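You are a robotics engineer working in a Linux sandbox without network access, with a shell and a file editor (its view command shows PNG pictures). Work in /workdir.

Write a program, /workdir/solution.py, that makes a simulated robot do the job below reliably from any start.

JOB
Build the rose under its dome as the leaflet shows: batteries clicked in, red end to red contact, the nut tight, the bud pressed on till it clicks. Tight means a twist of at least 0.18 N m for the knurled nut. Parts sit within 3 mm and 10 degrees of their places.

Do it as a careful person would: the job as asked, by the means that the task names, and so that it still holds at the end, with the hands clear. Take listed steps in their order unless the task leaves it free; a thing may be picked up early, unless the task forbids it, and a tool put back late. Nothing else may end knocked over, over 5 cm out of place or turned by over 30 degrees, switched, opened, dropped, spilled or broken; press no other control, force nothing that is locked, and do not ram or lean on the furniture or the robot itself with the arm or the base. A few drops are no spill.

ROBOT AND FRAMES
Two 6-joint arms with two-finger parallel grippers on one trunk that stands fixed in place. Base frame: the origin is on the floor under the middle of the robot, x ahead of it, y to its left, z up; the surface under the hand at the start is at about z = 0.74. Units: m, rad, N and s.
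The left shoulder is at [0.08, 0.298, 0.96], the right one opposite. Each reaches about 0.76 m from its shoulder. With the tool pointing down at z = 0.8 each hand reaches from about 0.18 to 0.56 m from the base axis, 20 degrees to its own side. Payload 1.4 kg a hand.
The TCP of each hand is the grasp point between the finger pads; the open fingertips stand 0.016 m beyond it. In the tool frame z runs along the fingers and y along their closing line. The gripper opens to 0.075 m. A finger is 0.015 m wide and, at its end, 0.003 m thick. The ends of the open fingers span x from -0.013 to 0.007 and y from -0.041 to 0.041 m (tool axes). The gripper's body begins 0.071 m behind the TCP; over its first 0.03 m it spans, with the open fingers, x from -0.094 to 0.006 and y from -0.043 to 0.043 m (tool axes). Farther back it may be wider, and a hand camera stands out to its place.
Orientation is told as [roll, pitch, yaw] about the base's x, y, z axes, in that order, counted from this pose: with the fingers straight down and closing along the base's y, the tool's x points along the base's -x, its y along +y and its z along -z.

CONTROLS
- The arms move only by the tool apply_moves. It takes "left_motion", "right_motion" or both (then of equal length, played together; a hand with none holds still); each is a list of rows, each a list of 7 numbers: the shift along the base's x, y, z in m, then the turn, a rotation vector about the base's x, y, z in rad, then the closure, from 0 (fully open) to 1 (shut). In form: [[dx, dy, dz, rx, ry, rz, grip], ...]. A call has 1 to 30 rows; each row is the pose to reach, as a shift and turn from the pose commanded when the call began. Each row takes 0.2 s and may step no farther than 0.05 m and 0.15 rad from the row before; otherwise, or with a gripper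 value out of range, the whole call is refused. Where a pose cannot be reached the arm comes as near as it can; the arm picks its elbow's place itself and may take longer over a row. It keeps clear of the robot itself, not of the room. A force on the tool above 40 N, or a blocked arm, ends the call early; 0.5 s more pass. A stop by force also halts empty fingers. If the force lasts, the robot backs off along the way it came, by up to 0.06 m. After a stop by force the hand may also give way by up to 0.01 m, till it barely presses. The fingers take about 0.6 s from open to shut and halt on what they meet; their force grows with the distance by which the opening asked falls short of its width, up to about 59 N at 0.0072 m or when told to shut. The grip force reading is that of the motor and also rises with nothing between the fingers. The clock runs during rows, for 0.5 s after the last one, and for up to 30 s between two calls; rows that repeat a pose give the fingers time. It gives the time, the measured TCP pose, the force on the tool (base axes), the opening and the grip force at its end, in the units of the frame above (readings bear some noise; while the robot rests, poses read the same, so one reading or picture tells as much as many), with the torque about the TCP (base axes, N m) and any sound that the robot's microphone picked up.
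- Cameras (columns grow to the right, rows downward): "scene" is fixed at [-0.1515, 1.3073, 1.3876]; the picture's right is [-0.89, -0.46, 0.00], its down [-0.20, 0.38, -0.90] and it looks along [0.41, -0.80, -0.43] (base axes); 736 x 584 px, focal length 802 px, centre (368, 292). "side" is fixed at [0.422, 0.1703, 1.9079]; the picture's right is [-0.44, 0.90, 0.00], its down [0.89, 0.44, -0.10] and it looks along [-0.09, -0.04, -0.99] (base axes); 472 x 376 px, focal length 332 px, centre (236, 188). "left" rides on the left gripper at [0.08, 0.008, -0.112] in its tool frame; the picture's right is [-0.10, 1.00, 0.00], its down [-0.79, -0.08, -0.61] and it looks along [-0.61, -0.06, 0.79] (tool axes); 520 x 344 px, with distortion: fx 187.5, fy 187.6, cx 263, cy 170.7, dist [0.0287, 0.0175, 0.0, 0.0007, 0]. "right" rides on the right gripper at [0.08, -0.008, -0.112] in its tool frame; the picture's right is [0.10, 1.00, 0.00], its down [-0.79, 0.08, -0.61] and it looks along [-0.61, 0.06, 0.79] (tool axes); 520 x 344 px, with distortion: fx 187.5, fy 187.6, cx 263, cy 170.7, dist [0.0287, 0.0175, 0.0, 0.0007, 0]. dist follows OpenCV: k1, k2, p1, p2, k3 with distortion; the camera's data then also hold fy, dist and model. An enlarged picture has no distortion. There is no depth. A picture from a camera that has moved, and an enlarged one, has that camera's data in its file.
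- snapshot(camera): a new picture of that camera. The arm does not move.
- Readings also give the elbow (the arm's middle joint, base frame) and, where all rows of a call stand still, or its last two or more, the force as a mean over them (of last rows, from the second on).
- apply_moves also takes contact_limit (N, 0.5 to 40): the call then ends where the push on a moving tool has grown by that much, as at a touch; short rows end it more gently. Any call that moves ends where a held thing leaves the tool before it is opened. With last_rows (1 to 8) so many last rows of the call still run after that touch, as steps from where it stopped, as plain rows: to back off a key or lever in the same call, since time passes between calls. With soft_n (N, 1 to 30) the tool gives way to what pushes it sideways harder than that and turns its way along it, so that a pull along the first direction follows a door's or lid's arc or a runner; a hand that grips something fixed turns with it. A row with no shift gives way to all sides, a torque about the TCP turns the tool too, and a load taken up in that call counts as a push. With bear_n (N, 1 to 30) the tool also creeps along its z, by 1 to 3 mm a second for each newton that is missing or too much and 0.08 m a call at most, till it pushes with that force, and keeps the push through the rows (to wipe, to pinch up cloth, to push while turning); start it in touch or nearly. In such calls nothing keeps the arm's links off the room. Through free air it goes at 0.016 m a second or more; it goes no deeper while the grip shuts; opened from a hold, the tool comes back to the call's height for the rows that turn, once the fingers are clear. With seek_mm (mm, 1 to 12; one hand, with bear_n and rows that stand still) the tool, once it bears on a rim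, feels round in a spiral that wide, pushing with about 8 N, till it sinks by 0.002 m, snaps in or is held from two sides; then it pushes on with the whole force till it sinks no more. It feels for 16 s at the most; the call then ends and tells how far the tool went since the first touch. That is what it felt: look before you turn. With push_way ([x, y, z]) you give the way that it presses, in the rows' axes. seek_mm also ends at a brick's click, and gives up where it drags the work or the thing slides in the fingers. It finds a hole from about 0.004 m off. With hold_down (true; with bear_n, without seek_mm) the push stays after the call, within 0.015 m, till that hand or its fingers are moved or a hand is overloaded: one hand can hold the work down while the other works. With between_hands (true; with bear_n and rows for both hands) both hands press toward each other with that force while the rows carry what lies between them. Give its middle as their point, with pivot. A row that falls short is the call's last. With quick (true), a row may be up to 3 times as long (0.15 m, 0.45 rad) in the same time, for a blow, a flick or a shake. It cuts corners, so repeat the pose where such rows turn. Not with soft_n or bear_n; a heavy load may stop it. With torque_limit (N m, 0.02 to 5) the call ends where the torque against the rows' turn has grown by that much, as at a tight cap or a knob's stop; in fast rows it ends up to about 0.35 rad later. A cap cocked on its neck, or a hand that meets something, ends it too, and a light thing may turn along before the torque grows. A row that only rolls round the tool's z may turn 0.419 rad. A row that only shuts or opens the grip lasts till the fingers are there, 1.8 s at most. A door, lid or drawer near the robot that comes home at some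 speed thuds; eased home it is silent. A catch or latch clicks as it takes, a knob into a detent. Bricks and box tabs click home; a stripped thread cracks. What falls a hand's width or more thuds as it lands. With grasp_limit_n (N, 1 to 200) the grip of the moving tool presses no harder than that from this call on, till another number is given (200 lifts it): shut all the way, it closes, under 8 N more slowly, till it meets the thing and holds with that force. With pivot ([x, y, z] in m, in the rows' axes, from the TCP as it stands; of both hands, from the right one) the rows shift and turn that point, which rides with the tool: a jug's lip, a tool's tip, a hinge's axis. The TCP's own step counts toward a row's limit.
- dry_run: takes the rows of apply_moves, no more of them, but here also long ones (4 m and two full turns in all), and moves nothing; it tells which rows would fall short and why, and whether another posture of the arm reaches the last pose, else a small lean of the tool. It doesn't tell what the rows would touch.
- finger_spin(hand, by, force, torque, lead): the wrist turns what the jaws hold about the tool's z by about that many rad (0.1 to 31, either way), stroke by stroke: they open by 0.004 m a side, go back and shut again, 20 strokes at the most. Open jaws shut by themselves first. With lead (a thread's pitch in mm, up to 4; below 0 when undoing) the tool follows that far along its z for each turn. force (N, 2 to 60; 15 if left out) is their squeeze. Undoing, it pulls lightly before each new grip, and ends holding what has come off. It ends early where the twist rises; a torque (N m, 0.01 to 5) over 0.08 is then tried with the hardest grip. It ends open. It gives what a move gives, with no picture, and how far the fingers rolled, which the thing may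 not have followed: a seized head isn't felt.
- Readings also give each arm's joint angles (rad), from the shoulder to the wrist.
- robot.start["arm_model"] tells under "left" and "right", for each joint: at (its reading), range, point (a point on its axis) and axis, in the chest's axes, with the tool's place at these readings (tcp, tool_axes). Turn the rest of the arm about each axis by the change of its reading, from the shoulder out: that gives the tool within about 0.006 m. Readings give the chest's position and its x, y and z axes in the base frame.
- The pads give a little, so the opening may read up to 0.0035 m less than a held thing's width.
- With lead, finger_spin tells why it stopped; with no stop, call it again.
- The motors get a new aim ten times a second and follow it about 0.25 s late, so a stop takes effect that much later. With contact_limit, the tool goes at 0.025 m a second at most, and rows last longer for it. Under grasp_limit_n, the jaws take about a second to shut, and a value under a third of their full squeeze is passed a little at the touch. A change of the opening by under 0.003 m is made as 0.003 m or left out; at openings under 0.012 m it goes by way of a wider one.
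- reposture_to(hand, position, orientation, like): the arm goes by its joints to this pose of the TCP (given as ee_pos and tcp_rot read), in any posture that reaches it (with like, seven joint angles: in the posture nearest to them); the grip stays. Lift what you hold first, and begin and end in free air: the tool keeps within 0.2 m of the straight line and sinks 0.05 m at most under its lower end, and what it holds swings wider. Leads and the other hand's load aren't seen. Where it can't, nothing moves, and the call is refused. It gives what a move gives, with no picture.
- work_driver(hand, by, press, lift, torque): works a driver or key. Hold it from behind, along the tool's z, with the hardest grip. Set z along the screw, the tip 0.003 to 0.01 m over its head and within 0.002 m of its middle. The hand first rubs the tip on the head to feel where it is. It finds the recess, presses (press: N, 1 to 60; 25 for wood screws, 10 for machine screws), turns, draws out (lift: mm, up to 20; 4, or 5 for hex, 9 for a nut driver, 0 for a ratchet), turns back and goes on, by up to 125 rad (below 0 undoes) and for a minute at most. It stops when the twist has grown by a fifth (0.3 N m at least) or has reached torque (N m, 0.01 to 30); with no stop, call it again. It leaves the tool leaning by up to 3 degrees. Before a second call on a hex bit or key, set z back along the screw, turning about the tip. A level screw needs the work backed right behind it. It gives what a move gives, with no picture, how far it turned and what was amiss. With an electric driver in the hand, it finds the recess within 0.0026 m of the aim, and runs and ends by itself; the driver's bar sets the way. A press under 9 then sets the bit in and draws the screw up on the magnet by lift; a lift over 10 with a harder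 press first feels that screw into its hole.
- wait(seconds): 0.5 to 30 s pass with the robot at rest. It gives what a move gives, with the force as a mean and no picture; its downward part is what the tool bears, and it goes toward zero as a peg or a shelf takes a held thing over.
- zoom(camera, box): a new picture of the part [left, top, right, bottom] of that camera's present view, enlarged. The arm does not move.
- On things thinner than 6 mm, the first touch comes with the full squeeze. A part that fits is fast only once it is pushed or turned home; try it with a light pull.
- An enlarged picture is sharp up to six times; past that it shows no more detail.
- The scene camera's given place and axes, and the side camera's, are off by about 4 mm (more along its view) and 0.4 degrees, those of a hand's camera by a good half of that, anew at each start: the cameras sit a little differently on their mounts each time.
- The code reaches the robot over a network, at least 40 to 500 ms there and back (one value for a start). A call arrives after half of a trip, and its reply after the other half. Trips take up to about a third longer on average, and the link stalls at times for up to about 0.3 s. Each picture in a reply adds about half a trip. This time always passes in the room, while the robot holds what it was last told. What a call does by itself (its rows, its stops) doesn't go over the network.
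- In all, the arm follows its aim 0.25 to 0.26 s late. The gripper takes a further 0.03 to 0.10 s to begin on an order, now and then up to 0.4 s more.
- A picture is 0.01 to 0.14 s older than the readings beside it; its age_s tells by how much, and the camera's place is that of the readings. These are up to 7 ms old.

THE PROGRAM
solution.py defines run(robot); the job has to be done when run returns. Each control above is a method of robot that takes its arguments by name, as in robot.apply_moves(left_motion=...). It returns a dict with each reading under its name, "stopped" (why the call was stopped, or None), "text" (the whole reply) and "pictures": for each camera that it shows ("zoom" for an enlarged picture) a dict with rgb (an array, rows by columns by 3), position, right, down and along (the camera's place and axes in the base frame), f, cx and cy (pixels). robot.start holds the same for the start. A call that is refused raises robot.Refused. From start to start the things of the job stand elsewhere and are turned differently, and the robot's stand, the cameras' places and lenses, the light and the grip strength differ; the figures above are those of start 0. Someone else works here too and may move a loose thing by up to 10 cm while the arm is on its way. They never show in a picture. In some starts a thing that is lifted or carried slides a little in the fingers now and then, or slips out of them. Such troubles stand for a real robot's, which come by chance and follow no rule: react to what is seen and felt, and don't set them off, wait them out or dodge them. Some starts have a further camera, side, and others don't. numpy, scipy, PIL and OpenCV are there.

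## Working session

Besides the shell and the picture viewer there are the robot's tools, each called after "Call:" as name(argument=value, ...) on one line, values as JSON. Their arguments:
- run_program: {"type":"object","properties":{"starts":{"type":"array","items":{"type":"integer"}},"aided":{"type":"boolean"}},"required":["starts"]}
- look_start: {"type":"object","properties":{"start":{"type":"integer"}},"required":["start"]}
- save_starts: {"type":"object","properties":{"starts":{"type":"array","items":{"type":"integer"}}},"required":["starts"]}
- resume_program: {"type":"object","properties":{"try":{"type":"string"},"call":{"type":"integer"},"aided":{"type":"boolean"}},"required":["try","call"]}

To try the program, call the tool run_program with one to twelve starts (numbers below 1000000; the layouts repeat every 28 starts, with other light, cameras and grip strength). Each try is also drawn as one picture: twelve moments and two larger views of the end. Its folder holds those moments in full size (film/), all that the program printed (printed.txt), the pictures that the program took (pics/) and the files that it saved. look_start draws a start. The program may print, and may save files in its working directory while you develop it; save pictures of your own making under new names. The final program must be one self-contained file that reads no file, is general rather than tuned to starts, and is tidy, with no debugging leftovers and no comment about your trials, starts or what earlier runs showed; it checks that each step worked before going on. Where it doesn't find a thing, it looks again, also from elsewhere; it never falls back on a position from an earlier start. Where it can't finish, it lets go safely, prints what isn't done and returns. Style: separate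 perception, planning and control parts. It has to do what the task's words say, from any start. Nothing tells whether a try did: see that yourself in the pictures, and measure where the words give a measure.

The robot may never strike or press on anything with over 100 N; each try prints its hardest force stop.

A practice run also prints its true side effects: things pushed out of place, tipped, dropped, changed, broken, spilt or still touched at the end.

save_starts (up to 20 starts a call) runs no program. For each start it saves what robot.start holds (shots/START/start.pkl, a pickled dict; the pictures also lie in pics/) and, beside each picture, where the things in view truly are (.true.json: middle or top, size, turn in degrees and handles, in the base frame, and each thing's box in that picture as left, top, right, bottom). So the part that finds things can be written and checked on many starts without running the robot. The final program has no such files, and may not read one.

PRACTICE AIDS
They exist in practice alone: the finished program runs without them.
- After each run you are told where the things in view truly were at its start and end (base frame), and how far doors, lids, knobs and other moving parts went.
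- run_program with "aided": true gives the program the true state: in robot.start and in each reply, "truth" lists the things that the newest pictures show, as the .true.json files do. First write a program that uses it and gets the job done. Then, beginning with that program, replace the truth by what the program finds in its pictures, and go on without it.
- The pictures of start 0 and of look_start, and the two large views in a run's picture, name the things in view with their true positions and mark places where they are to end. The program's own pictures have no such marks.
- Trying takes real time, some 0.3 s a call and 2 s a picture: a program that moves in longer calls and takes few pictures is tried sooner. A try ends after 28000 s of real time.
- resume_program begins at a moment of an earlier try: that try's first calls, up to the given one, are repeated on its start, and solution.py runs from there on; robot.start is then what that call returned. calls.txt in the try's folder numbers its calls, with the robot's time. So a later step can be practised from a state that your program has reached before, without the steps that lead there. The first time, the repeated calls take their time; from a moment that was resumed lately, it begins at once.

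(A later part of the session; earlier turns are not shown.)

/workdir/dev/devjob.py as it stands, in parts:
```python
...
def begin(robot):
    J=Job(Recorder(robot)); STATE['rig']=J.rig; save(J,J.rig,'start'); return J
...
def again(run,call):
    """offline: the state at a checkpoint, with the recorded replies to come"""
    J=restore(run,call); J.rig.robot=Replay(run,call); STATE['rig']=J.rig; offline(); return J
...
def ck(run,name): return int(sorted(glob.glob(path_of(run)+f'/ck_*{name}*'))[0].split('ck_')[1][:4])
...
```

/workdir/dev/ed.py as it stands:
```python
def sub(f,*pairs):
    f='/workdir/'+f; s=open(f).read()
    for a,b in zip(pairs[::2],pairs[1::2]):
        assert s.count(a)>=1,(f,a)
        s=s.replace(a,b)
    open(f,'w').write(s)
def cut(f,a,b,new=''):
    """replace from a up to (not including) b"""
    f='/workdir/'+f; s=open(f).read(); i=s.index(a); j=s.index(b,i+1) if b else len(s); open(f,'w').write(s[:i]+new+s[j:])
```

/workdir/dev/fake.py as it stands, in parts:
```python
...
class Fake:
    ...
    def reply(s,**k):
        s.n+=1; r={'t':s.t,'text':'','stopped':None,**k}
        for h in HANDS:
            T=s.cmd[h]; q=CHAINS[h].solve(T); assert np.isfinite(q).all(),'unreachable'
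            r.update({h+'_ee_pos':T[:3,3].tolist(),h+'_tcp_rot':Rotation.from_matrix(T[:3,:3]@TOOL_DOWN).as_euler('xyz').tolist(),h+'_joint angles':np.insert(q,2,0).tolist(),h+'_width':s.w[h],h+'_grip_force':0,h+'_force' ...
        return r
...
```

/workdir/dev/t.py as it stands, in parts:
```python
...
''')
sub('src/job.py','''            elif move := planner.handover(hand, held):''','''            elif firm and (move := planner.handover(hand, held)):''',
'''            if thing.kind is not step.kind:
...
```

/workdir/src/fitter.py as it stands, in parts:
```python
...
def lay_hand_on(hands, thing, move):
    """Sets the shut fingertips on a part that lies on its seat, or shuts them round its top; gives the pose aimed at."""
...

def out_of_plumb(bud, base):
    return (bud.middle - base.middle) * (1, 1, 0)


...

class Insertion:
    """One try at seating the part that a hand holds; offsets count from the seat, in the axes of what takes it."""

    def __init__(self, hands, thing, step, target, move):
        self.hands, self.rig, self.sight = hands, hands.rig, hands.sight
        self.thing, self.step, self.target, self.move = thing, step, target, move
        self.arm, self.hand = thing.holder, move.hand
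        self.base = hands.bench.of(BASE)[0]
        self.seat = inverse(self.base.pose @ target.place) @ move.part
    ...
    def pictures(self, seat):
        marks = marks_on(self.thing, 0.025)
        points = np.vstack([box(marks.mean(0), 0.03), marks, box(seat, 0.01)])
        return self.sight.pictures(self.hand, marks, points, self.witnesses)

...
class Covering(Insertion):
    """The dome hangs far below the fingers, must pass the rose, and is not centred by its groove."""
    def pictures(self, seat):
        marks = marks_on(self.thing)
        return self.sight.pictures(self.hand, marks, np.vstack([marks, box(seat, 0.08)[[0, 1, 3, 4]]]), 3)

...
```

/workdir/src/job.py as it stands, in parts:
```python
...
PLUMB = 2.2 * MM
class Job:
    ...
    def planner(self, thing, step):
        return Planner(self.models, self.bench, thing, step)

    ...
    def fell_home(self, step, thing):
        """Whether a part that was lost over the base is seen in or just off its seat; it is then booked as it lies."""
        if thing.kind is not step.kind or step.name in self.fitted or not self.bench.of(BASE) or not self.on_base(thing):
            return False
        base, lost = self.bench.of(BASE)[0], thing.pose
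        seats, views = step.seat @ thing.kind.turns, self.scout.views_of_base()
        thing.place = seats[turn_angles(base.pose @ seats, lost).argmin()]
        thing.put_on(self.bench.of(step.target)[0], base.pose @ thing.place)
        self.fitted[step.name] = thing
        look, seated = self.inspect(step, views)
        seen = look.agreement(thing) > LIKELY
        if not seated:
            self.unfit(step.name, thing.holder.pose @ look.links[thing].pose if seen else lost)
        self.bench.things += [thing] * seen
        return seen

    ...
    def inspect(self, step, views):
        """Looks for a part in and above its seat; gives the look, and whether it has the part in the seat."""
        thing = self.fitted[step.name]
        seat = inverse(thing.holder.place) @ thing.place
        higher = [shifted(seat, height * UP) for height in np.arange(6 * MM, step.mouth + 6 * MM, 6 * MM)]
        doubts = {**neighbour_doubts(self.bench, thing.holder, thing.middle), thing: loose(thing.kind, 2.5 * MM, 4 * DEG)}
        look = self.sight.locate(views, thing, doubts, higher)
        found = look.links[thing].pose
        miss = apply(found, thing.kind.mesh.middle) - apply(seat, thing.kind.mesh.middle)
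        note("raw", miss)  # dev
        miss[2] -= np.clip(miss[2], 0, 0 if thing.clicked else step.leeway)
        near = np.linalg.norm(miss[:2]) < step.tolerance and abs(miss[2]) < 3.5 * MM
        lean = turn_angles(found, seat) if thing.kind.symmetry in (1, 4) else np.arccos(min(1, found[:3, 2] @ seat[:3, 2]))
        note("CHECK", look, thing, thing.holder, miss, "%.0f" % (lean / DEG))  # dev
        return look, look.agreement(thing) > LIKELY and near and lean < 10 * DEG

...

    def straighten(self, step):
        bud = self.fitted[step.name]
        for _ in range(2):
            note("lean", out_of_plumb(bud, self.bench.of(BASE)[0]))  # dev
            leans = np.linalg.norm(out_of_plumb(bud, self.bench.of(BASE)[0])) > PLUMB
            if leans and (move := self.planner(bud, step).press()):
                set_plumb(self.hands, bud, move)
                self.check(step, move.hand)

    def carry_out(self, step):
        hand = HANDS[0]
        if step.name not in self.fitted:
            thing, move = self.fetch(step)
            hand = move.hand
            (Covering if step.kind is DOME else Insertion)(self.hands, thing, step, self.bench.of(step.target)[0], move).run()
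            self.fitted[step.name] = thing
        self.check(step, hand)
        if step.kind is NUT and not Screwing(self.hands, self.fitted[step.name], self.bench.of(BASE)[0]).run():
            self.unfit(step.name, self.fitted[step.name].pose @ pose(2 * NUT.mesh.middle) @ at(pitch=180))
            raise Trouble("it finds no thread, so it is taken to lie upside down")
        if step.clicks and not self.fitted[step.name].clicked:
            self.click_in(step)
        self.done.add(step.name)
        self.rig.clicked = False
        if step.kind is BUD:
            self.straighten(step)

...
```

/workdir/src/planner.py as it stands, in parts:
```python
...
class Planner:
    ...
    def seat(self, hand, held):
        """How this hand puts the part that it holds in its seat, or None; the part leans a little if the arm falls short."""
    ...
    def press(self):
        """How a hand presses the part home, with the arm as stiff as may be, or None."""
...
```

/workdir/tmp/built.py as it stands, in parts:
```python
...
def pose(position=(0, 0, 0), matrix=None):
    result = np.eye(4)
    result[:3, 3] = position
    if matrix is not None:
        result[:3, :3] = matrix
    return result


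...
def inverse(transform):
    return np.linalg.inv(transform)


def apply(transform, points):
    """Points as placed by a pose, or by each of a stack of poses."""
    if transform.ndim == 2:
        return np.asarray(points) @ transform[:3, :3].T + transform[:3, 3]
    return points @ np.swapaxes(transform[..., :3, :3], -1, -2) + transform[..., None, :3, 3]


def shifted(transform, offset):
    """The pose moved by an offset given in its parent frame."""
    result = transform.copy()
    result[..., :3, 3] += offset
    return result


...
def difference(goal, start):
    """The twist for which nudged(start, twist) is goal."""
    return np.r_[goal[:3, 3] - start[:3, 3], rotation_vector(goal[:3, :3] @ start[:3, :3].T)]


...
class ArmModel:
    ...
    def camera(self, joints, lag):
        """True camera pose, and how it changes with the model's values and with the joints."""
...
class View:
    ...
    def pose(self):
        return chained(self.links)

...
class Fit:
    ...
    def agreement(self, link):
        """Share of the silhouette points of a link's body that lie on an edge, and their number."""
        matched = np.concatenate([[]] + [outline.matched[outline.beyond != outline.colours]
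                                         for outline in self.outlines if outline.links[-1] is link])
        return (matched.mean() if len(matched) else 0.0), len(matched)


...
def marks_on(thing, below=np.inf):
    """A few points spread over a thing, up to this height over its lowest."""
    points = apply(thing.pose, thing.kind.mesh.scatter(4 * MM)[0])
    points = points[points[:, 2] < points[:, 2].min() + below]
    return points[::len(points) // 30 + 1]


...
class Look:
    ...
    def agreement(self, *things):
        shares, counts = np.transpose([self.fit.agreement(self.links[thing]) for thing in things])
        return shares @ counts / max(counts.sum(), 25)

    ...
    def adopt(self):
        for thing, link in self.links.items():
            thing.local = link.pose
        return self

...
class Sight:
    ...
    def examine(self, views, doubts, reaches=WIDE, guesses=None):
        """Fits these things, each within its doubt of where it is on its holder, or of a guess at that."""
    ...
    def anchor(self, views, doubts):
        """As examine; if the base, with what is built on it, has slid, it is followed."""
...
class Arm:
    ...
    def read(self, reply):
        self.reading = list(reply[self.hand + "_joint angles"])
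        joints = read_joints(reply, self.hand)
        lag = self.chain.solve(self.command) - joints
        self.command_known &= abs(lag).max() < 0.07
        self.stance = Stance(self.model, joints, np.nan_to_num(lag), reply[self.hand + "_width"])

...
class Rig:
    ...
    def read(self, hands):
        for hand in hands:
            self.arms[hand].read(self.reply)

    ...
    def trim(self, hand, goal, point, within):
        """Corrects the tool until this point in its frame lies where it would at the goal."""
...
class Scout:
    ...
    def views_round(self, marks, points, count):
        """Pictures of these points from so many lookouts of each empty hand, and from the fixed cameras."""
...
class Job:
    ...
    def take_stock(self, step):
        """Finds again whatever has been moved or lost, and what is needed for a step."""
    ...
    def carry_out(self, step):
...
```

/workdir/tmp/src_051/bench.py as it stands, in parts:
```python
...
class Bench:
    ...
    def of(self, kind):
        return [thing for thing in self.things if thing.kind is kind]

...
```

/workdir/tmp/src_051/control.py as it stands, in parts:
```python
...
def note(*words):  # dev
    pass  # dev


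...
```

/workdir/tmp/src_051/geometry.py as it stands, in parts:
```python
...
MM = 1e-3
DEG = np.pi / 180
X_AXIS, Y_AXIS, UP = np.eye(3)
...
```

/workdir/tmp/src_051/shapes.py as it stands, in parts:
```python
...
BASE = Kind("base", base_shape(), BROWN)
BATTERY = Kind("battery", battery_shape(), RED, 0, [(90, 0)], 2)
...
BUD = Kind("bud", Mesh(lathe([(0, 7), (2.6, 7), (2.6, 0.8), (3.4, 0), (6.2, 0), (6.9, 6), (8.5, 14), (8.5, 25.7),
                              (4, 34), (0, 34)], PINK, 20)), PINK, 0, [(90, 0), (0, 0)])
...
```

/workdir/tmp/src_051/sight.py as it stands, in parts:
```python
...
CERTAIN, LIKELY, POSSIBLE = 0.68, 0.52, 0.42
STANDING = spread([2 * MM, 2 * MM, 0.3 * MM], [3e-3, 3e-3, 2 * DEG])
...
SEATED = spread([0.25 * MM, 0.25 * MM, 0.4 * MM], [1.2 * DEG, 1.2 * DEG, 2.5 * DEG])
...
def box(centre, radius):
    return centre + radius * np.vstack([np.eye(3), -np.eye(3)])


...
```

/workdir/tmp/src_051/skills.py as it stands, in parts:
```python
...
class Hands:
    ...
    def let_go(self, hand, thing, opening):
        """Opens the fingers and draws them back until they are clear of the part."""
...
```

```bash
cd /workdir; cat > dev/t30.py <<'EOF'
from devjob import *
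import fitter
class Stop(BaseException): pass
def test(run):
    J=again(run,ck(run,'bud')); base=J.bench.of(BASE)[0]
    def aim(s):
        views=s.pictures(apply(s.target.pose@s.seat,s.foot))
        rose=[t for t in J.fitted.values() if t.kind is not BATTERY]
        old=[(J.fitted[n].middle-base.middle)[:2]*1e3 for n in ('small ring','bud')]
        for t in rose: t.local=inverse(t.holder.place)@t.place
        t0=time.time()
        look=J.sight.examine(views,{base:STANDING,**{t:SEATED for t in rose}}); look.adopt()
        print(run,[v.camera[:2] for v in views],'old',*np.round(old,1),'new',*[((J.fitted[n].middle-base.middle)[:2]*1e3).round(1) for n in ('calyx','small ring','bud')],'%.2f %.2f %.1fs'%(look.agreement(base),look.agreement(*rose),time.time()-t0),flush=True)
        raise Stop
    fitter.Covering.aim=aim
    try: J.carry_out(STEPS[-1]) if J.take_stock(STEPS[-1]) is None else 0
    except Stop: pass
    except Exception as e: print(run,'ERR',e)
import time
for r in sys.argv[1:]: test(r)
EOF
cd dev; export OMP_NUM_THREADS=1; (timeout 250 python3 t30.py 052_start169 052_start176 052_start180 053_start188 053_start182 052_start177 & timeout 250 python3 t30.py 053_start183 053_start184 053_start186 053_start189 053_start190 052_start168; wait)
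```

```text
053_start183 ['ri', 'le', 'sc', 'si'] old [0.1 0.3] [0.3 0.4] new [0.5 0.1] [0.6 0.1] [0.3 0.2] 0.82 0.85 0.7s
053_start184 ['sc', 'le', 'si'] old [1.  0.1] [0.9 0.1] new [0.3 1. ] [0.6 1. ] [0.5 1.2] 0.82 0.84 0.6s
053_start186 ['ri', 'le', 'sc', 'si'] old [-0.1  0.6] [0.1 0.7] new [ 0.5 -0.2] [0.8 0.3] [0.9 0.1] 0.79 0.84 0.7s
053_start189 ['ri', 'sc', 'le', 'si'] old [-0.3  0.9] [0.5 0.5] new [1.1 1.2] [1.3 1.9] [2.1 1.8] 0.81 0.83 1.0s
053_start190 ['ri', 'sc', 'le', 'si'] old [0.5 0.4] [0.9 0.4] new [ 1. -0.] [0.6 0.2] [1.4 0.1] 0.80 0.84 0.9s
052_start168 ['sc', 'le'] old [ 0.9 -0.5] [ 0.6 -0.8] new [ 0.2 -0.5] [ 0.5 -0.7] [ 0.3 -0.7] 0.84 0.83 0.5s
Traceback (most recent call last):
  File "/workdir/dev/t30.py", line 20, in <module>
    for r in sys.argv[1:]: test(r)
                           ~~~~^^^
  File "/workdir/dev/t30.py", line 5, in test
    J=again(run,ck(run,'bud')); base=J.bench.of(BASE)[0]
  File "/workdir/dev/devjob.py", line 53, in again
    J=restore(run,call); J.rig.robot=Replay(run,call); STATE['rig']=J.rig; offline(); return J
                                                                           ~~~~~~~^^
  File "/workdir/dev/devjob.py", line 50, in offline
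    for f in glob.glob('/workdir/tmp/off/looks/*')+glob.glob('/workdir/tmp/off/ck*'): os.remove(f)
                                                                                      ~~~~~~~~~^^^
FileNotFoundError: [Errno 2] No such file or directory: '/workdir/tmp/off/looks/0356_003_0.jpg'
```

```bash
cd /workdir/dev; export OMP_NUM_THREADS=1; timeout 250 python3 t30.py 052_start169 052_start176 052_start180 053_start188 053_start182 052_start177 045_start96 045_start98
```

```text
052_start169 ['ri', 'sc', 'si', 'le'] old [2.9 0.2] [3.6 0.8] new [1.5 0.4] [1.9 0.7] [2.6 0.7] 0.83 0.85 0.8s
052_start176 ['ri', 'sc', 'le', 'si'] old [ 2.1 -0.7] [ 2.6 -0.2] new [ 1.7 -0.5] [ 2.2 -1.1] [ 3.  -0.8] 0.74 0.84 0.8s
052_start180 ['ri', 'le', 'sc', 'si'] old [ 2.3 -0.3] [ 2.7 -0.5] new [1.4 0.2] [2.2 0.2] [ 2.3 -0.2] 0.84 0.83 0.8s
053_start188 ['sc', 'le', 'si'] old [ 2.1 -0.6] [ 2.3 -0.9] new [0.9 0.1] [1.1 0.3] [1.  0.3] 0.79 0.84 0.9s
053_start182 ['ri', 'sc', 'le', 'si'] old [-0.1  1. ] [0.4 1.1] new [0.3 0.6] [-0.  1.] [0.8 0.8] 0.82 0.85 1.0s
052_start177 ['ri', 'le', 'sc', 'si'] old [0.5 0.5] [0.7 1. ] new [ 1.1 -0.1] [2.  0.1] [1.9 0.2] 0.81 0.84 1.0s
045_start96 ['ri', 'le', 'si', 'sc'] old [ 2.7 -0.5] [ 2.6 -0.6] new [ 1.5 -0.1] [ 1.4 -0.4] [ 1.9 -0.2] 0.80 0.82 0.9s
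045_start98 ['ri', 'le', 'si'] old [-1.6  1.9] [-1.3  2.6] new [0.3 0.7] [-0.2  1.1] [0.2 1.2] 0.82 0.82 0.7s
```

```bash
cd /workdir; python3 - <<'EOF'
import sys; sys.path.insert(0,'dev')
from ed import *
sub('src/job.py',"        self.bench.things += [thing] * seen\n","        if seen:\n            self.bench.things.append(thing)\n")
sub('src/job.py','''        near = np.linalg.norm(miss[:2]) < step.tolerance and abs(miss[2]) < 3.5 * MM
''','''        slack = 3 if thing.clicked else 1
        near = np.linalg.norm(miss[:2]) < slack * step.tolerance and abs(miss[2]) < slack * 3.5 * MM
''')
sub('src/job.py',"near and lean < 10 * DEG","near and lean < slack * 10 * DEG")
sub('src/job.py','''        """Looks for a part in and above its seat; gives the look, and whether it has the part in the seat."""
''','''        """Looks for a part in and above its seat; gives the look, and whether it has the part in the seat.

        A click counts for more than a part's seeming a little off.
        """
''')
cut('src/job.py','    def straighten(self, step):','    def carry_out','''    def lean(self):
        """How far the bud stands off the base's axis, from pictures that hold the whole rose."""
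        base, bud = self.bench.of(BASE)[0], self.bench.of(BUD)[0]
        marks = np.vstack([marks_on(base), marks_on(bud)])
        views = self.scout.views_round(marks, np.vstack([marks, box(bud.middle, 0.05)]), 1)
        rose = [thing for thing in self.fitted.values() if thing.kind is not BATTERY]
        for thing in rose:
            thing.local = inverse(thing.holder.place) @ thing.place
        look = self.sight.anchor(views, {base: STANDING, **dict.fromkeys(rose, SEATED)})
        if look.agreement(*rose) > LIKELY:
            look.adopt()
        note("lean", look, base, bud, bud.middle - base.middle)  # dev
        return (bud.middle - base.middle) * (1, 1, 0)

    def straighten(self, step):
        """Sets the flower upright if pressing has left the stem leaning in its hole."""
        bud = self.fitted[step.name]
        for _ in range(2):
            lean = self.lean()
            if np.linalg.norm(lean) < PLUMB or not (move := self.planner(bud, step).press()):
                return
            carry_aside(self.hands, bud, move, -lean)

''')
cut('src/fitter.py','def out_of_plumb','class Insertion','''def carry_aside(hands, thing, move, shift):
    """Takes a built-in part by its top and shifts it a little."""
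    aimed, arm = lay_hand_on(hands, thing, move), hands.arms[move.hand]
    squeezed = aimed[:3, 1] * (difference(arm.pose, aimed)[:3] @ aimed[:3, 1])
    goal = shifted(arm.pose, shift - squeezed)
    start = arm.pose  # dev
    hands.rig.trim(move.hand, goal, FINGERTIP * UP, 0.8 * MM)
    note("plumb", difference(goal, start), difference(arm.pose, goal))  # dev
    hands.let_go(move.hand, thing, move.opening)


''')
EOF
grep -n "def cut" -A8 dev/ed.py; sed -n '/def lean/,/def carry_out/p' src/job.py | tail -8; sed -n '/^def carry_aside/,/^class Insertion/p' src/fitter.py | tail -5; sed -n '/def press/,/^    def [a-z_]*(self.*$/p' src/planner.py | head -40; cat src/skills.py
```

```text
7:def cut(f,a,b,new=''):
8-    """replace from a up to (not including) b"""
9-    f='/workdir/'+f; s=open(f).read(); i=s.index(a); j=s.index(b,i+1) if b else len(s); open(f,'w').write(s[:i]+new+s[j:])
        bud = self.fitted[step.name]
        for _ in range(2):
            lean = self.lean()
            if np.linalg.norm(lean) < PLUMB or not (move := self.planner(bud, step).press()):
                return
            carry_aside(self.hands, bud, move, -lean)

    def carry_out(self, step):
    note("plumb", difference(goal, start), difference(arm.pose, goal))  # dev
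    hands.let_go(move.hand, thing, move.opening)


class Insertion:
    def press(self):
        """How a hand presses the part home, with the arm as stiff as may be, or None."""
        spots, grasps, moves = pose(self.thing.top) @ COVER.turns, presses(self.kind), []
        for hand, model in self.models.items():
            ways = Places(model, self.obstacles[hand], spots, grasps, 0.06, LIFT, np.array([-MM, MM]))
            moves += [move.dearer(500 * model.give(model.solve(move.tool), UP))
                      for move in filter(None, map(ways.best, range(len(grasps))))]
        for move in moves:
            move.opening *= move.grasp.width > 0
        return min(moves, key=lambda move: move.cost, default=None)

    def rest_poses(self, spots):
import itertools
from contextlib import suppress
import numpy as np
from geometry import *
from kinematics import *
from shapes import *
from control import *
from collision import *
from grasps import *
from planner import *
from sight import *
from leaflet import *

# ----------------------------------------------------------------------------
# Picking up, handing over and setting down.
# ----------------------------------------------------------------------------
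GRIP_FORCES = {LARGE_RING: 20, SMALL_RING: 20, PETAL: 40}
WEIGHTS = {DOME: 1.8}
DRAG_FORCE = 3
EMPTY = 0.4 * MM
LOOKOUTS = np.array(list(itertools.product((0.22, 0.36, 0.5), (-0.1, 0.08, 0.26, 0.44, 0.6), (0.98, 1.1))))


class Missing(Trouble):
    """A thing has to be looked for again."""

    def __init__(self, thing, why="is not where it was"):
        super().__init__(f"the {thing.kind.name} {why}")
        self.thing = thing


class Hands:
    """What the two hands do with one part at a time."""

    def __init__(self, rig, sight, bench):
        self.rig, self.sight, self.bench, self.arms = rig, sight, bench, rig.arms
        self.grasp = None

    def load(self, hand):
        return next((thing for thing in self.bench.things if thing.holder is self.arms[hand]), None)

    def body(self, hand, joints=None, first=0):
        arm, load = self.arms[hand], self.load(hand)
        return arm_balls(arm.model, arm.joints if joints is None else joints, arm.width,
                         load and load_balls(load.kind, load.local), fine=False, first=first)

    def router(self, hand, opening=0.0):
        arm, load = self.arms[hand], self.load(hand)
        obstacles = Obstacles.of([thing.shape for thing in self.bench.things if thing is not load],
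                                 self.body(OTHER[hand])[:, :3])
        return Router(arm.model, obstacles, max(arm.width, opening), load and load_balls(load.kind, load.local))

    def travel(self, hand, joints, opening=None):
        """Moves a hand to a posture, clear of everything; tells whether there was a way."""
        arm, load = self.arms[hand], self.load(hand)
        if abs(joints - arm.joints).max() < 0.06 and opening is None:
            return True
        router = self.router(hand, opening or 0.0)
        if router.width > arm.width + 4 * MM and router.room(arm.joints) < 4 * MM:
            for higher in router.raised(arm.joints, 0.05):
                self.travel(hand, higher)
        path = router.route(arm.joints, joints)
        if path:
            self.rig.follow({hand: path}, 0.6 if load and load.kind is DOME else 1.0, opening)
            self.rig.regain(hand)
        return bool(path)

    def rise(self, hand, height=None):
        """Lifts a hand straight up: so far, or else until it is higher than anything on the bench."""
        arm = self.arms[hand]
        height = height or TABLE_HEIGHT + 0.22 - arm.pose[2, 3]
        router = self.router(hand)
        router.ends = [(arm.joints, router.room(arm.joints))]
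        for higher in router.raised(arm.joints, height) if height > 0.01 else ():
            if router.clear(arm.joints, higher):
                self.rig.follow({hand: [higher]}, 0.7)

    def park(self, hand):
        """Takes a hand out of the way; the other one goes first if it has to."""
        if not (self.travel(hand, PARKED) or self.travel(OTHER[hand], PARKED) and self.travel(hand, PARKED)):
            raise Trouble(f"no clear way for the {hand} arm")

    def reach(self, hand, tool, opening=None):
        """Brings a hand to a pose; the other one makes way if it is empty."""
        joints, other = self.arms[hand].model.solve(tool), OTHER[hand]
        if self.arms[hand].model.slack(joints) < -0.01:
            raise Trouble(f"the {hand} arm cannot reach there")
        crowded = not self.load(other) and Obstacles([self.body(other)[:, :3]]).room(self.body(hand, joints), 0.09) < 0.08
        if crowded or not self.travel(hand, joints, opening):
            if not self.load(other):
                self.park(other)
            if not self.travel(hand, joints, opening):
                raise Trouble(f"no clear way for the {hand} arm")

    def post(self, hand, marks, eyes, better_than=0.0):
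        """Takes a hand's camera to where it adds most to the views of these marks from these places, if there is such a place."""
        arm = self.arms[hand]
        spots = LOOKOUTS * (1, arm.chain.side, 1)
        tools = np.array([pose(spot, frame(way, np.cross(UP, way))) @ turn(UP, roll)
                          for spot, way in zip(spots, marks.mean(0) - spots) for roll in (-0.9, 0, 0.9)])
        postures = arm.model.solve(tools[strain(arm.model, tools, 0.12) < 1.3])
        router, other = self.router(hand), Obstacles([self.body(OTHER[hand])[:, :3]])
        merits = np.array([self.sight.worth_from(hand, joints, marks, eyes) - 0.12 * abs(joints - arm.joints) @ Router.WEIGHTS
                           for joints in postures])
        return any(other.room(self.body(hand, joints), 0.07) > 0.06 and router.room(joints) > Router.MARGIN - MM
                   and self.travel(hand, joints) for joints in postures[np.argsort(-merits)[:sum(merits > better_than)]])

    def watch(self, main, marks, wanted=0.45):
        """Posts the other hand's camera where it sees these marks from a second side, if no camera does."""
        best = self.sight.witnesses(main, marks)[0][1]
        if best < wanted:
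            self.post(OTHER[main], marks, [self.sight.eye(main)], best)

    def held(self, thing):
        """The grasp by which a part is now held."""
        width = np.clip(self.grasp.width, thing.holder.width, thing.holder.width + 3.5 * MM)
        return Grasp(thing.kind, inverse(thing.local), width, places=self.grasp.places, passes=self.grasp.passes)

    def take(self, hand, thing, grasp):
        """Shuts the fingers on a part; tells whether they found it."""
        arm = self.arms[hand]
        with suppress(Trouble):
            self.rig.shut(hand, GRIP_FORCES.get(thing.kind, 200) / (2 if thing.kind is PETAL and grasp.width > 0.02 else 1))
        note("shut", arm.width, self.rig.reply[hand + "_grip_force"])  # dev
        return arm.width > EMPTY and abs(arm.width - grasp.width) < (5 if grasp.places else 15) * MM

    def check_hold(self, thing):
        """Finds how the part sits in the fingers; tells whether it was seen there."""
        arm, points = thing.holder, box(thing.middle, thing.kind.mesh.radius + 5 * MM)
        if arm.width < EMPTY:
            thing.put_on(None, thing.pose)
            arm.weight = 0.0
            raise Missing(thing)
        for others in (1, 3):
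            views = self.sight.pictures(arm.hand, marks_on(thing), points, others)
            look = self.sight.locate(views, thing, {thing: loose(thing.kind, 2 * MM)}, swung(thing))
            note("hold", look, thing)  # dev
            if look.agreement(thing) > POSSIBLE:
                return bool(look.adopt())
            self.watch(arm.hand, marks_on(thing), 1.0)
        return False

    def close_in(self, hand, goal):
        """Brings the open fingers round a part; if they end up aside, they go back and come again."""
        arm, start, aim = self.arms[hand], self.arms[hand].pose, goal
        for tolerance in (2.2 * MM, 2.6 * MM, 3.2 * MM):
            self.rig.glide(hand, backed(aim, 0.02), aim)
            miss = apply(goal, FINGERTIP * UP) - apply(arm.pose, FINGERTIP * UP)
            note("at grasp", -miss, "elbow %.2f" % arm.joints[2])  # dev
            if np.linalg.norm(miss) < tolerance:
                return
            self.rig.glide(hand, backed(aim, 0.02))
            if np.linalg.norm(miss) > 7 * MM:
                break
            aim = shifted(aim, 0.5 * miss)
        self.rig.glide(hand, start)
        arm.command_known = False
        raise Trouble(f"something is in the way of the {hand} hand")

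    def spot(self, hand, thing):
        """Finds a part that lies before this hand; gives the look."""
        views = self.sight.pictures(hand, marks_on(thing), box(thing.middle, thing.kind.mesh.radius + 8 * MM))
        doubts = {thing: loose(thing.kind, 2 * MM, 5 * DEG)}
        look = self.sight.locate(views, thing, doubts)
        note("before pick", look, thing)  # dev
        if thing.kind is STEM and thing.pose[2, 2] < 0.7:
            reverse = look.links[thing].pose @ at(z=112, pitch=180)
            look = max(look, self.sight.examine(views, doubts, guesses={thing: reverse}), key=lambda look: look.agreement(thing))
            note("either way", look, thing)  # dev
        if look.agreement(thing) < POSSIBLE:
            raise Missing(thing)
        return look.ground(thing).adopt()

    def approach(self, thing, move):
        self.reach(move.hand, backed(move.tool, STANDOFF), move.opening)
        return self.spot(move.hand, thing)

    def pick(self, thing, move, look, height=LIFT):
        hand, arm = move.hand, self.arms[move.hand]
        if abs(arm.width - move.opening) > 2 * MM:
            self.rig.open_to(hand, move.opening)
        goal = look.correction(arm) @ move.tool
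        self.close_in(hand, goal)
        miss = difference(arm.pose, goal)[:3] @ goal[:3, :3] * (1, 0, 1)
        if not self.take(hand, thing, move.grasp):
            self.let_go(hand, thing, move.opening)
            raise Trouble(f"the fingers missed the {thing.kind.name}")
        self.grasp, arm.weight, thing.failures = move.grasp, WEIGHTS.get(thing.kind, 0.0), ()
        spin = inverse(move.part) @ thing.pose if thing.kind.symmetry else np.eye(4)
        thing.put_on(arm, arm.pose @ pose(-miss) @ inverse(move.grasp.settled) @ spin)
        self.rig.glide(hand, *self.lifts(arm, height))
        self.check_hold(thing)

    def drag(self, thing, move, look, shift):
        arm = self.arms[move.hand]
        goal = look.correction(arm) @ move.tool
        self.rig.glide(arm.hand, shifted(backed(goal, 0.01), 6 * MM * UP), goal)
        note("on it", difference(arm.pose, goal))  # dev
        self.rig.wipe(arm.hand, shifted(goal, shift), DRAG_FORCE)
        note("dragged", difference(arm.pose, shifted(goal, shift)))  # dev
        self.rig.glide(arm.hand, shifted(arm.pose, 0.012 * UP), shifted(backed(arm.pose, 0.03), 0.02 * UP))
        for share in (0.85, 0.4, 0):
            thing.pose = shifted(move.part, share * shift)
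            with suppress(Missing):
                self.spot(arm.hand, thing)
                thing.failures = thing.failures if alike(thing.pose, move.part, 8 * MM, 0.3) else ()
                return
        raise Missing(thing)

    def lifts(self, arm, height):
        """The poses by which a part is lifted clear; it is drawn in if the arm is at full stretch."""
        first = arm.eased(shifted(arm.pose, (height - LIFT / 2) * UP))
        inward = unit((arm.chain.foot - first[:3, 3]) * (1, 1, 0))
        tops = np.array([shifted(first, LIFT / 2 * (UP + inward * share)) for share in (0, 0.5, 1, 2)])
        return [first, *tops[arm.model.slack(arm.model.solve(tops)) > 0.02][:1]]

    def let_go(self, hand, thing, opening):
        """Opens the fingers and draws them back until they are clear of the part."""
        arm = self.arms[hand]
        self.rig.unload(hand)
        self.rig.open_to(hand, opening)
        part, back = Obstacles([surface(*thing.shape)]), backed(arm.pose, 0.02)
        for distance in (0.03, 0.045, 0.06, 0.08):
            if arm.model.slack(arm.model.solve(backed(arm.pose, distance))) > 0:
                back = backed(arm.pose, distance)
                if part.room(moved(back, hand_balls(0.0, False))) > 8 * MM:
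                    break
        self.rig.glide(hand, back, speed=0.4)

    def hand_over(self, thing, move):
        giver, taker = thing.holder, self.arms[move.hand]
        self.reach(giver.hand, move.part @ inverse(thing.local))
        self.reach(taker.hand, backed(thing.pose @ move.grasp.pose, STANDOFF), move.opening)
        points = box(thing.middle, thing.kind.mesh.radius + 8 * MM)
        look = self.sight.locate(self.sight.pictures(taker.hand, marks_on(thing), points, 2), thing,
                                 {thing: loose(thing.kind, 1.5 * MM, 4 * DEG)})
        note("before handover", look, thing)  # dev
        if look.agreement(thing) < POSSIBLE:
            raise Trouble(f"the {thing.kind.name} is not seen in the fingers")
        look.adopt()
        self.close_in(taker.hand, look.correction(taker) @ inverse(look.correction(giver)) @ thing.pose @ move.grasp.pose)
        if not self.take(taker.hand, thing, move.grasp):
            self.let_go(taker.hand, thing, move.opening)
            raise Trouble(f"the {taker.hand} hand missed the {thing.kind.name}")
        opening, self.grasp = self.grasp.width + 12 * MM, move.grasp
        thing.put_on(taker, taker.pose @ inverse(move.grasp.settled))
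        self.let_go(giver.hand, thing, opening)
        self.check_hold(thing)

    def set_down(self, thing, move):
        arm = thing.holder
        goal = move.part @ inverse(thing.local)
        self.reach(arm.hand, shifted(goal, LIFT * UP))
        self.rig.glide(arm.hand, shifted(goal, -1.5 * MM * UP))
        thing.put_on(None, move.part)
        thing.stages += (move.part,)
        self.let_go(arm.hand, thing, move.opening)
```

```bash
cd /workdir; awk '/===== stem/{f=1} f' runs/053_start189/notes.txt | grep -B8 -A3 "TROUBLE" | cut -c1-170 | head -40;  grep -B12 -A3 "TROUBLE something" runs/053_start184/notes.txt | cut -c1-170; sed -n 14,40p runs/053_start185/notes.txt | cut -c1-170
```

```text
[378] raw [ 0.4 -0.1 -0.7]
[378] CHECK leaf 0.81 d[0.4 -0.1 -0.7 3deg] stem 0.88 d[-1.2 1.7 -0.1 2deg] [ 0.4 -0.1 -0.7] 3 ri/le/sc
[378] ===== left leaf t=439
[379] PLAN right leaf right 1.7 25.6 w 14.0 None
[383] before pick leaf 0.89 d[-0.9 1.4 0.5 0deg] ri/sc
[385] at grasp [ 2.8 -2.1 2.6] elbow 1.06
[387] at grasp [1.2 0.2 4.9] elbow 1.07
[389] at grasp [2.8 0.1 2.7] elbow 1.08
[391] TROUBLE something is in the way of the right hand
[392] regain right [0.5 -0.7 0.8 0deg] True
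[393] PLAN right leaf right 2.0 25.3 w 14.0 None
[396] before pick leaf 0.85 d[-0.2 -1.0 -0.9 0deg] ri/sc
[398] at grasp [ 1.4 -0.9 2.9] elbow 0.91
[400] at grasp [1.9 1.6 3.5] elbow 0.90
[402] at grasp [3.4 0.5 0.6] elbow 0.93
[404] TROUBLE something is in the way of the right hand
[405] regain right [1.8 -0.2 2.3 0deg] True
[406] PLAN right leaf left 0.5 22.9 w 28.9 makeshift None
[410] before pick leaf 0.86 d[-1.0 -0.2 -0.5 1deg] le/sc
[771] hold small ring 0.81 d[-0.8 -0.1 -0.3 1deg] le/sc
[771] seat 0.9 59.7 9.0
[777] aim small ring 0.83 d[0.1 0.1 -0.2 1deg] stem 0.59 d[0.1 -0.2 -0.1 1deg] all 0.83 le/sc/ri
[777] hover [-0.5 1.2 36.2]
[781] lowered [0. 0. 0.] [ 0.7 -0.8 20.2] [-0.8 0.8 8. ] 17.0
[782] down [-1. 1.1 6.9] 9.0
[787] raw [ 0.4 0. -0.6]
[787] CHECK small ring 0.90 d[0.4 0.0 -0.6 6deg] stem 0.31 d[0.1 0.4 0.3 5deg] [ 0.4 0. -0.6] 0 le/si/ri
[787] ===== small ring t=1242
[788] PLAN bud right 4.7 5.7 w 17.0 None
[792] before pick bud 0.87 d[-0.5 -0.2 -0.6 1deg] ri/sc
[794] at grasp [-1. 0.5 8.5] elbow 1.46
[796] TROUBLE something is in the way of the right hand
[797] regain right [-0.4 0.8 -0.5 0deg] True
[798] PLAN bud right 5.1 27.5 w 15.5 None
[801] before pick bud 0.83 d[0.3 -0.0 -1.0 0deg] ri/sc
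[128] PLAN front battery left 0.9 12.9 w 14.0 None
[130] regain right [-0.0 0.1 0.0 0deg] True
[133] before pick battery 0.77 d[-0.6 -2.0 0.3 0deg] le/sc
[134] TROUBLE left hand out of reach, approached as far as the arm can: row 5 (row 5: the arm would meet the robot's body; short by 0.005 m and 0.0 rad)
[135] regain left [-0.2 -0.1 0.3 0deg] True
[136] regain right [0.4 -0.3 -0.6 0deg] True
[137] moved stem 50.0 24.0
[155] refit stem 0.66
[155] PLAN front battery left 1.6 12.8 w 14.0 None
[158] before pick battery 0.77 d[0.1 0.1 -0.0 0deg] le/sc
[159] TROUBLE left hand out of reach, approached as far as the arm can: row 5 (row 5: the arm would meet the robot's body; short by 0.004 m and 0.0 rad)
[160] regain left [-0.2 0.1 0.2 0deg] True
[161] regain right [0.2 -0.2 -0.0 0deg] True
[162] PLAN front battery left 0.2 2.4 w 51.1 makeshift None
[165] before pick battery 0.79 d[0.5 1.1 -0.6 0deg] le/sc
[166] at grasp [-1. -0.3 1.5] elbow 1.48
[167] shut 49.7 51.2
[170] hold battery 0.82 d[0.2 0.0 -1.4 0deg] le/sc
[170] stage [345.1 -35.1 747.1]
[174] PLAN front battery right 0.5 13.0 w 14.0 None
[178] before pick battery 0.72 d[0.1 2.5 0.4 0deg] ri/sc
[179] at grasp [ 0.2 -0.6 0.7] elbow 1.63
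[180] shut 12.6 51.2
[181] TROUBLE stopped in row 5 (right hand): the held thing left the tool; the commanded pose is now the measured one
[182] regain left [0.4 -0.6 0.0 0deg] True
[184] regain right [0.0 0.0 0.0 0deg] True
[184] TROUBLE the battery is not where it was
```

```bash
cd /workdir; cat > solution.py <<'EOF'
import sys; sys.path.insert(0,'/workdir/dev')
from devjob import *
def run(robot):
    job.PLUMB=1.3*MM; job.MOST_SECONDS=2000
    J=begin(robot); plain=Job.lean
    def lean(s):
        out=plain(s); T=s.rig.reply.get('truth') or []
        note('TRUTH',[(t.get('name'),t.get('middle')) for t in T if isinstance(t,dict) and any(k in t.get('name','') for k in ('base','ring','bud','calyx'))])
        return out
    Job.lean=lean
    J.run()
EOF
cd dev; cat > t31.py <<'EOF'
from devjob import *
import json
print(open(glob.glob('/workdir/shots/0/**/*scene*.true.json',recursive=True)[0]).read()[:400])
EOF
python3 t31.py; OMP_NUM_THREADS=1 python3 build.py ../tmp/built.py; sed -n '/^class Rig/,/def read/p' ../src/control.py
```

```text
{"time_s": 0.0, "things": [{"name": "dome base", "centre": [0.435, 0.11, 0.767], "size": [0.152, 0.152, 0.054], "yaw": -95.0, "tilt": 0, "foot_top_z": [0.74, 0.794], "box": [345, 270, 428, 322]}, {"name": "battery cover", "centre": [0.331, -0.187, 0.747], "size": [0.112, 0.112, 0.014], "yaw": 110.0, "tilt": 0, "foot_top_z": [0.74, 0.754], "box": [466, 246, 521, 269]}, {"name": "rose stem", "centre
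twice: {}
unused: []
undefined: set()
lines 4168 longest 132
class Rig:
    """The robot's controls; clicked tells whether a click has been heard since it was last cleared."""

    def __init__(self, robot, models):
        self.robot, self.reply = robot, robot.start
        self.arms = {hand: Arm(models[hand], robot.start) for hand in HANDS}
        self.clicked, self.time = False, 0.0

    def call(self, name, **arguments):
        try:
            self.reply = getattr(self.robot, name)(**arguments)
        except self.robot.Refused as refusal:
            raise Trouble(str(refusal))
        self.time = self.reply.get("t", self.time)
        self.clicked |= bool(re.search("snap|click", str(self.reply.get("heard"))))
        return self.reply

    def read(self, hands):
```

```bash
cd /workdir; python3 - <<'EOF'
s=open('solution.py').read()
s=s.replace("""T=s.rig.reply.get('truth') or []
""","""T=s.rig.reply.get('truth') or []
        T=T.get('things',[]) if isinstance(T,dict) else T
""").replace("t.get('middle')","t.get('centre')")
open('solution.py','w').write(s)
EOF
cat solution.py
```

```text
import sys; sys.path.insert(0,'/workdir/dev')
from devjob import *
def run(robot):
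    job.PLUMB=1.3*MM; job.MOST_SECONDS=2000
    J=begin(robot); plain=Job.lean
    def lean(s):
        out=plain(s); T=s.rig.reply.get('truth') or []
        T=T.get('things',[]) if isinstance(T,dict) else T
        note('TRUTH',[(t.get('name'),t.get('centre')) for t in T if isinstance(t,dict) and any(k in t.get('name','') for k in ('base','ring','bud','calyx'))])
        return out
    Job.lean=lean
    J.run()
```

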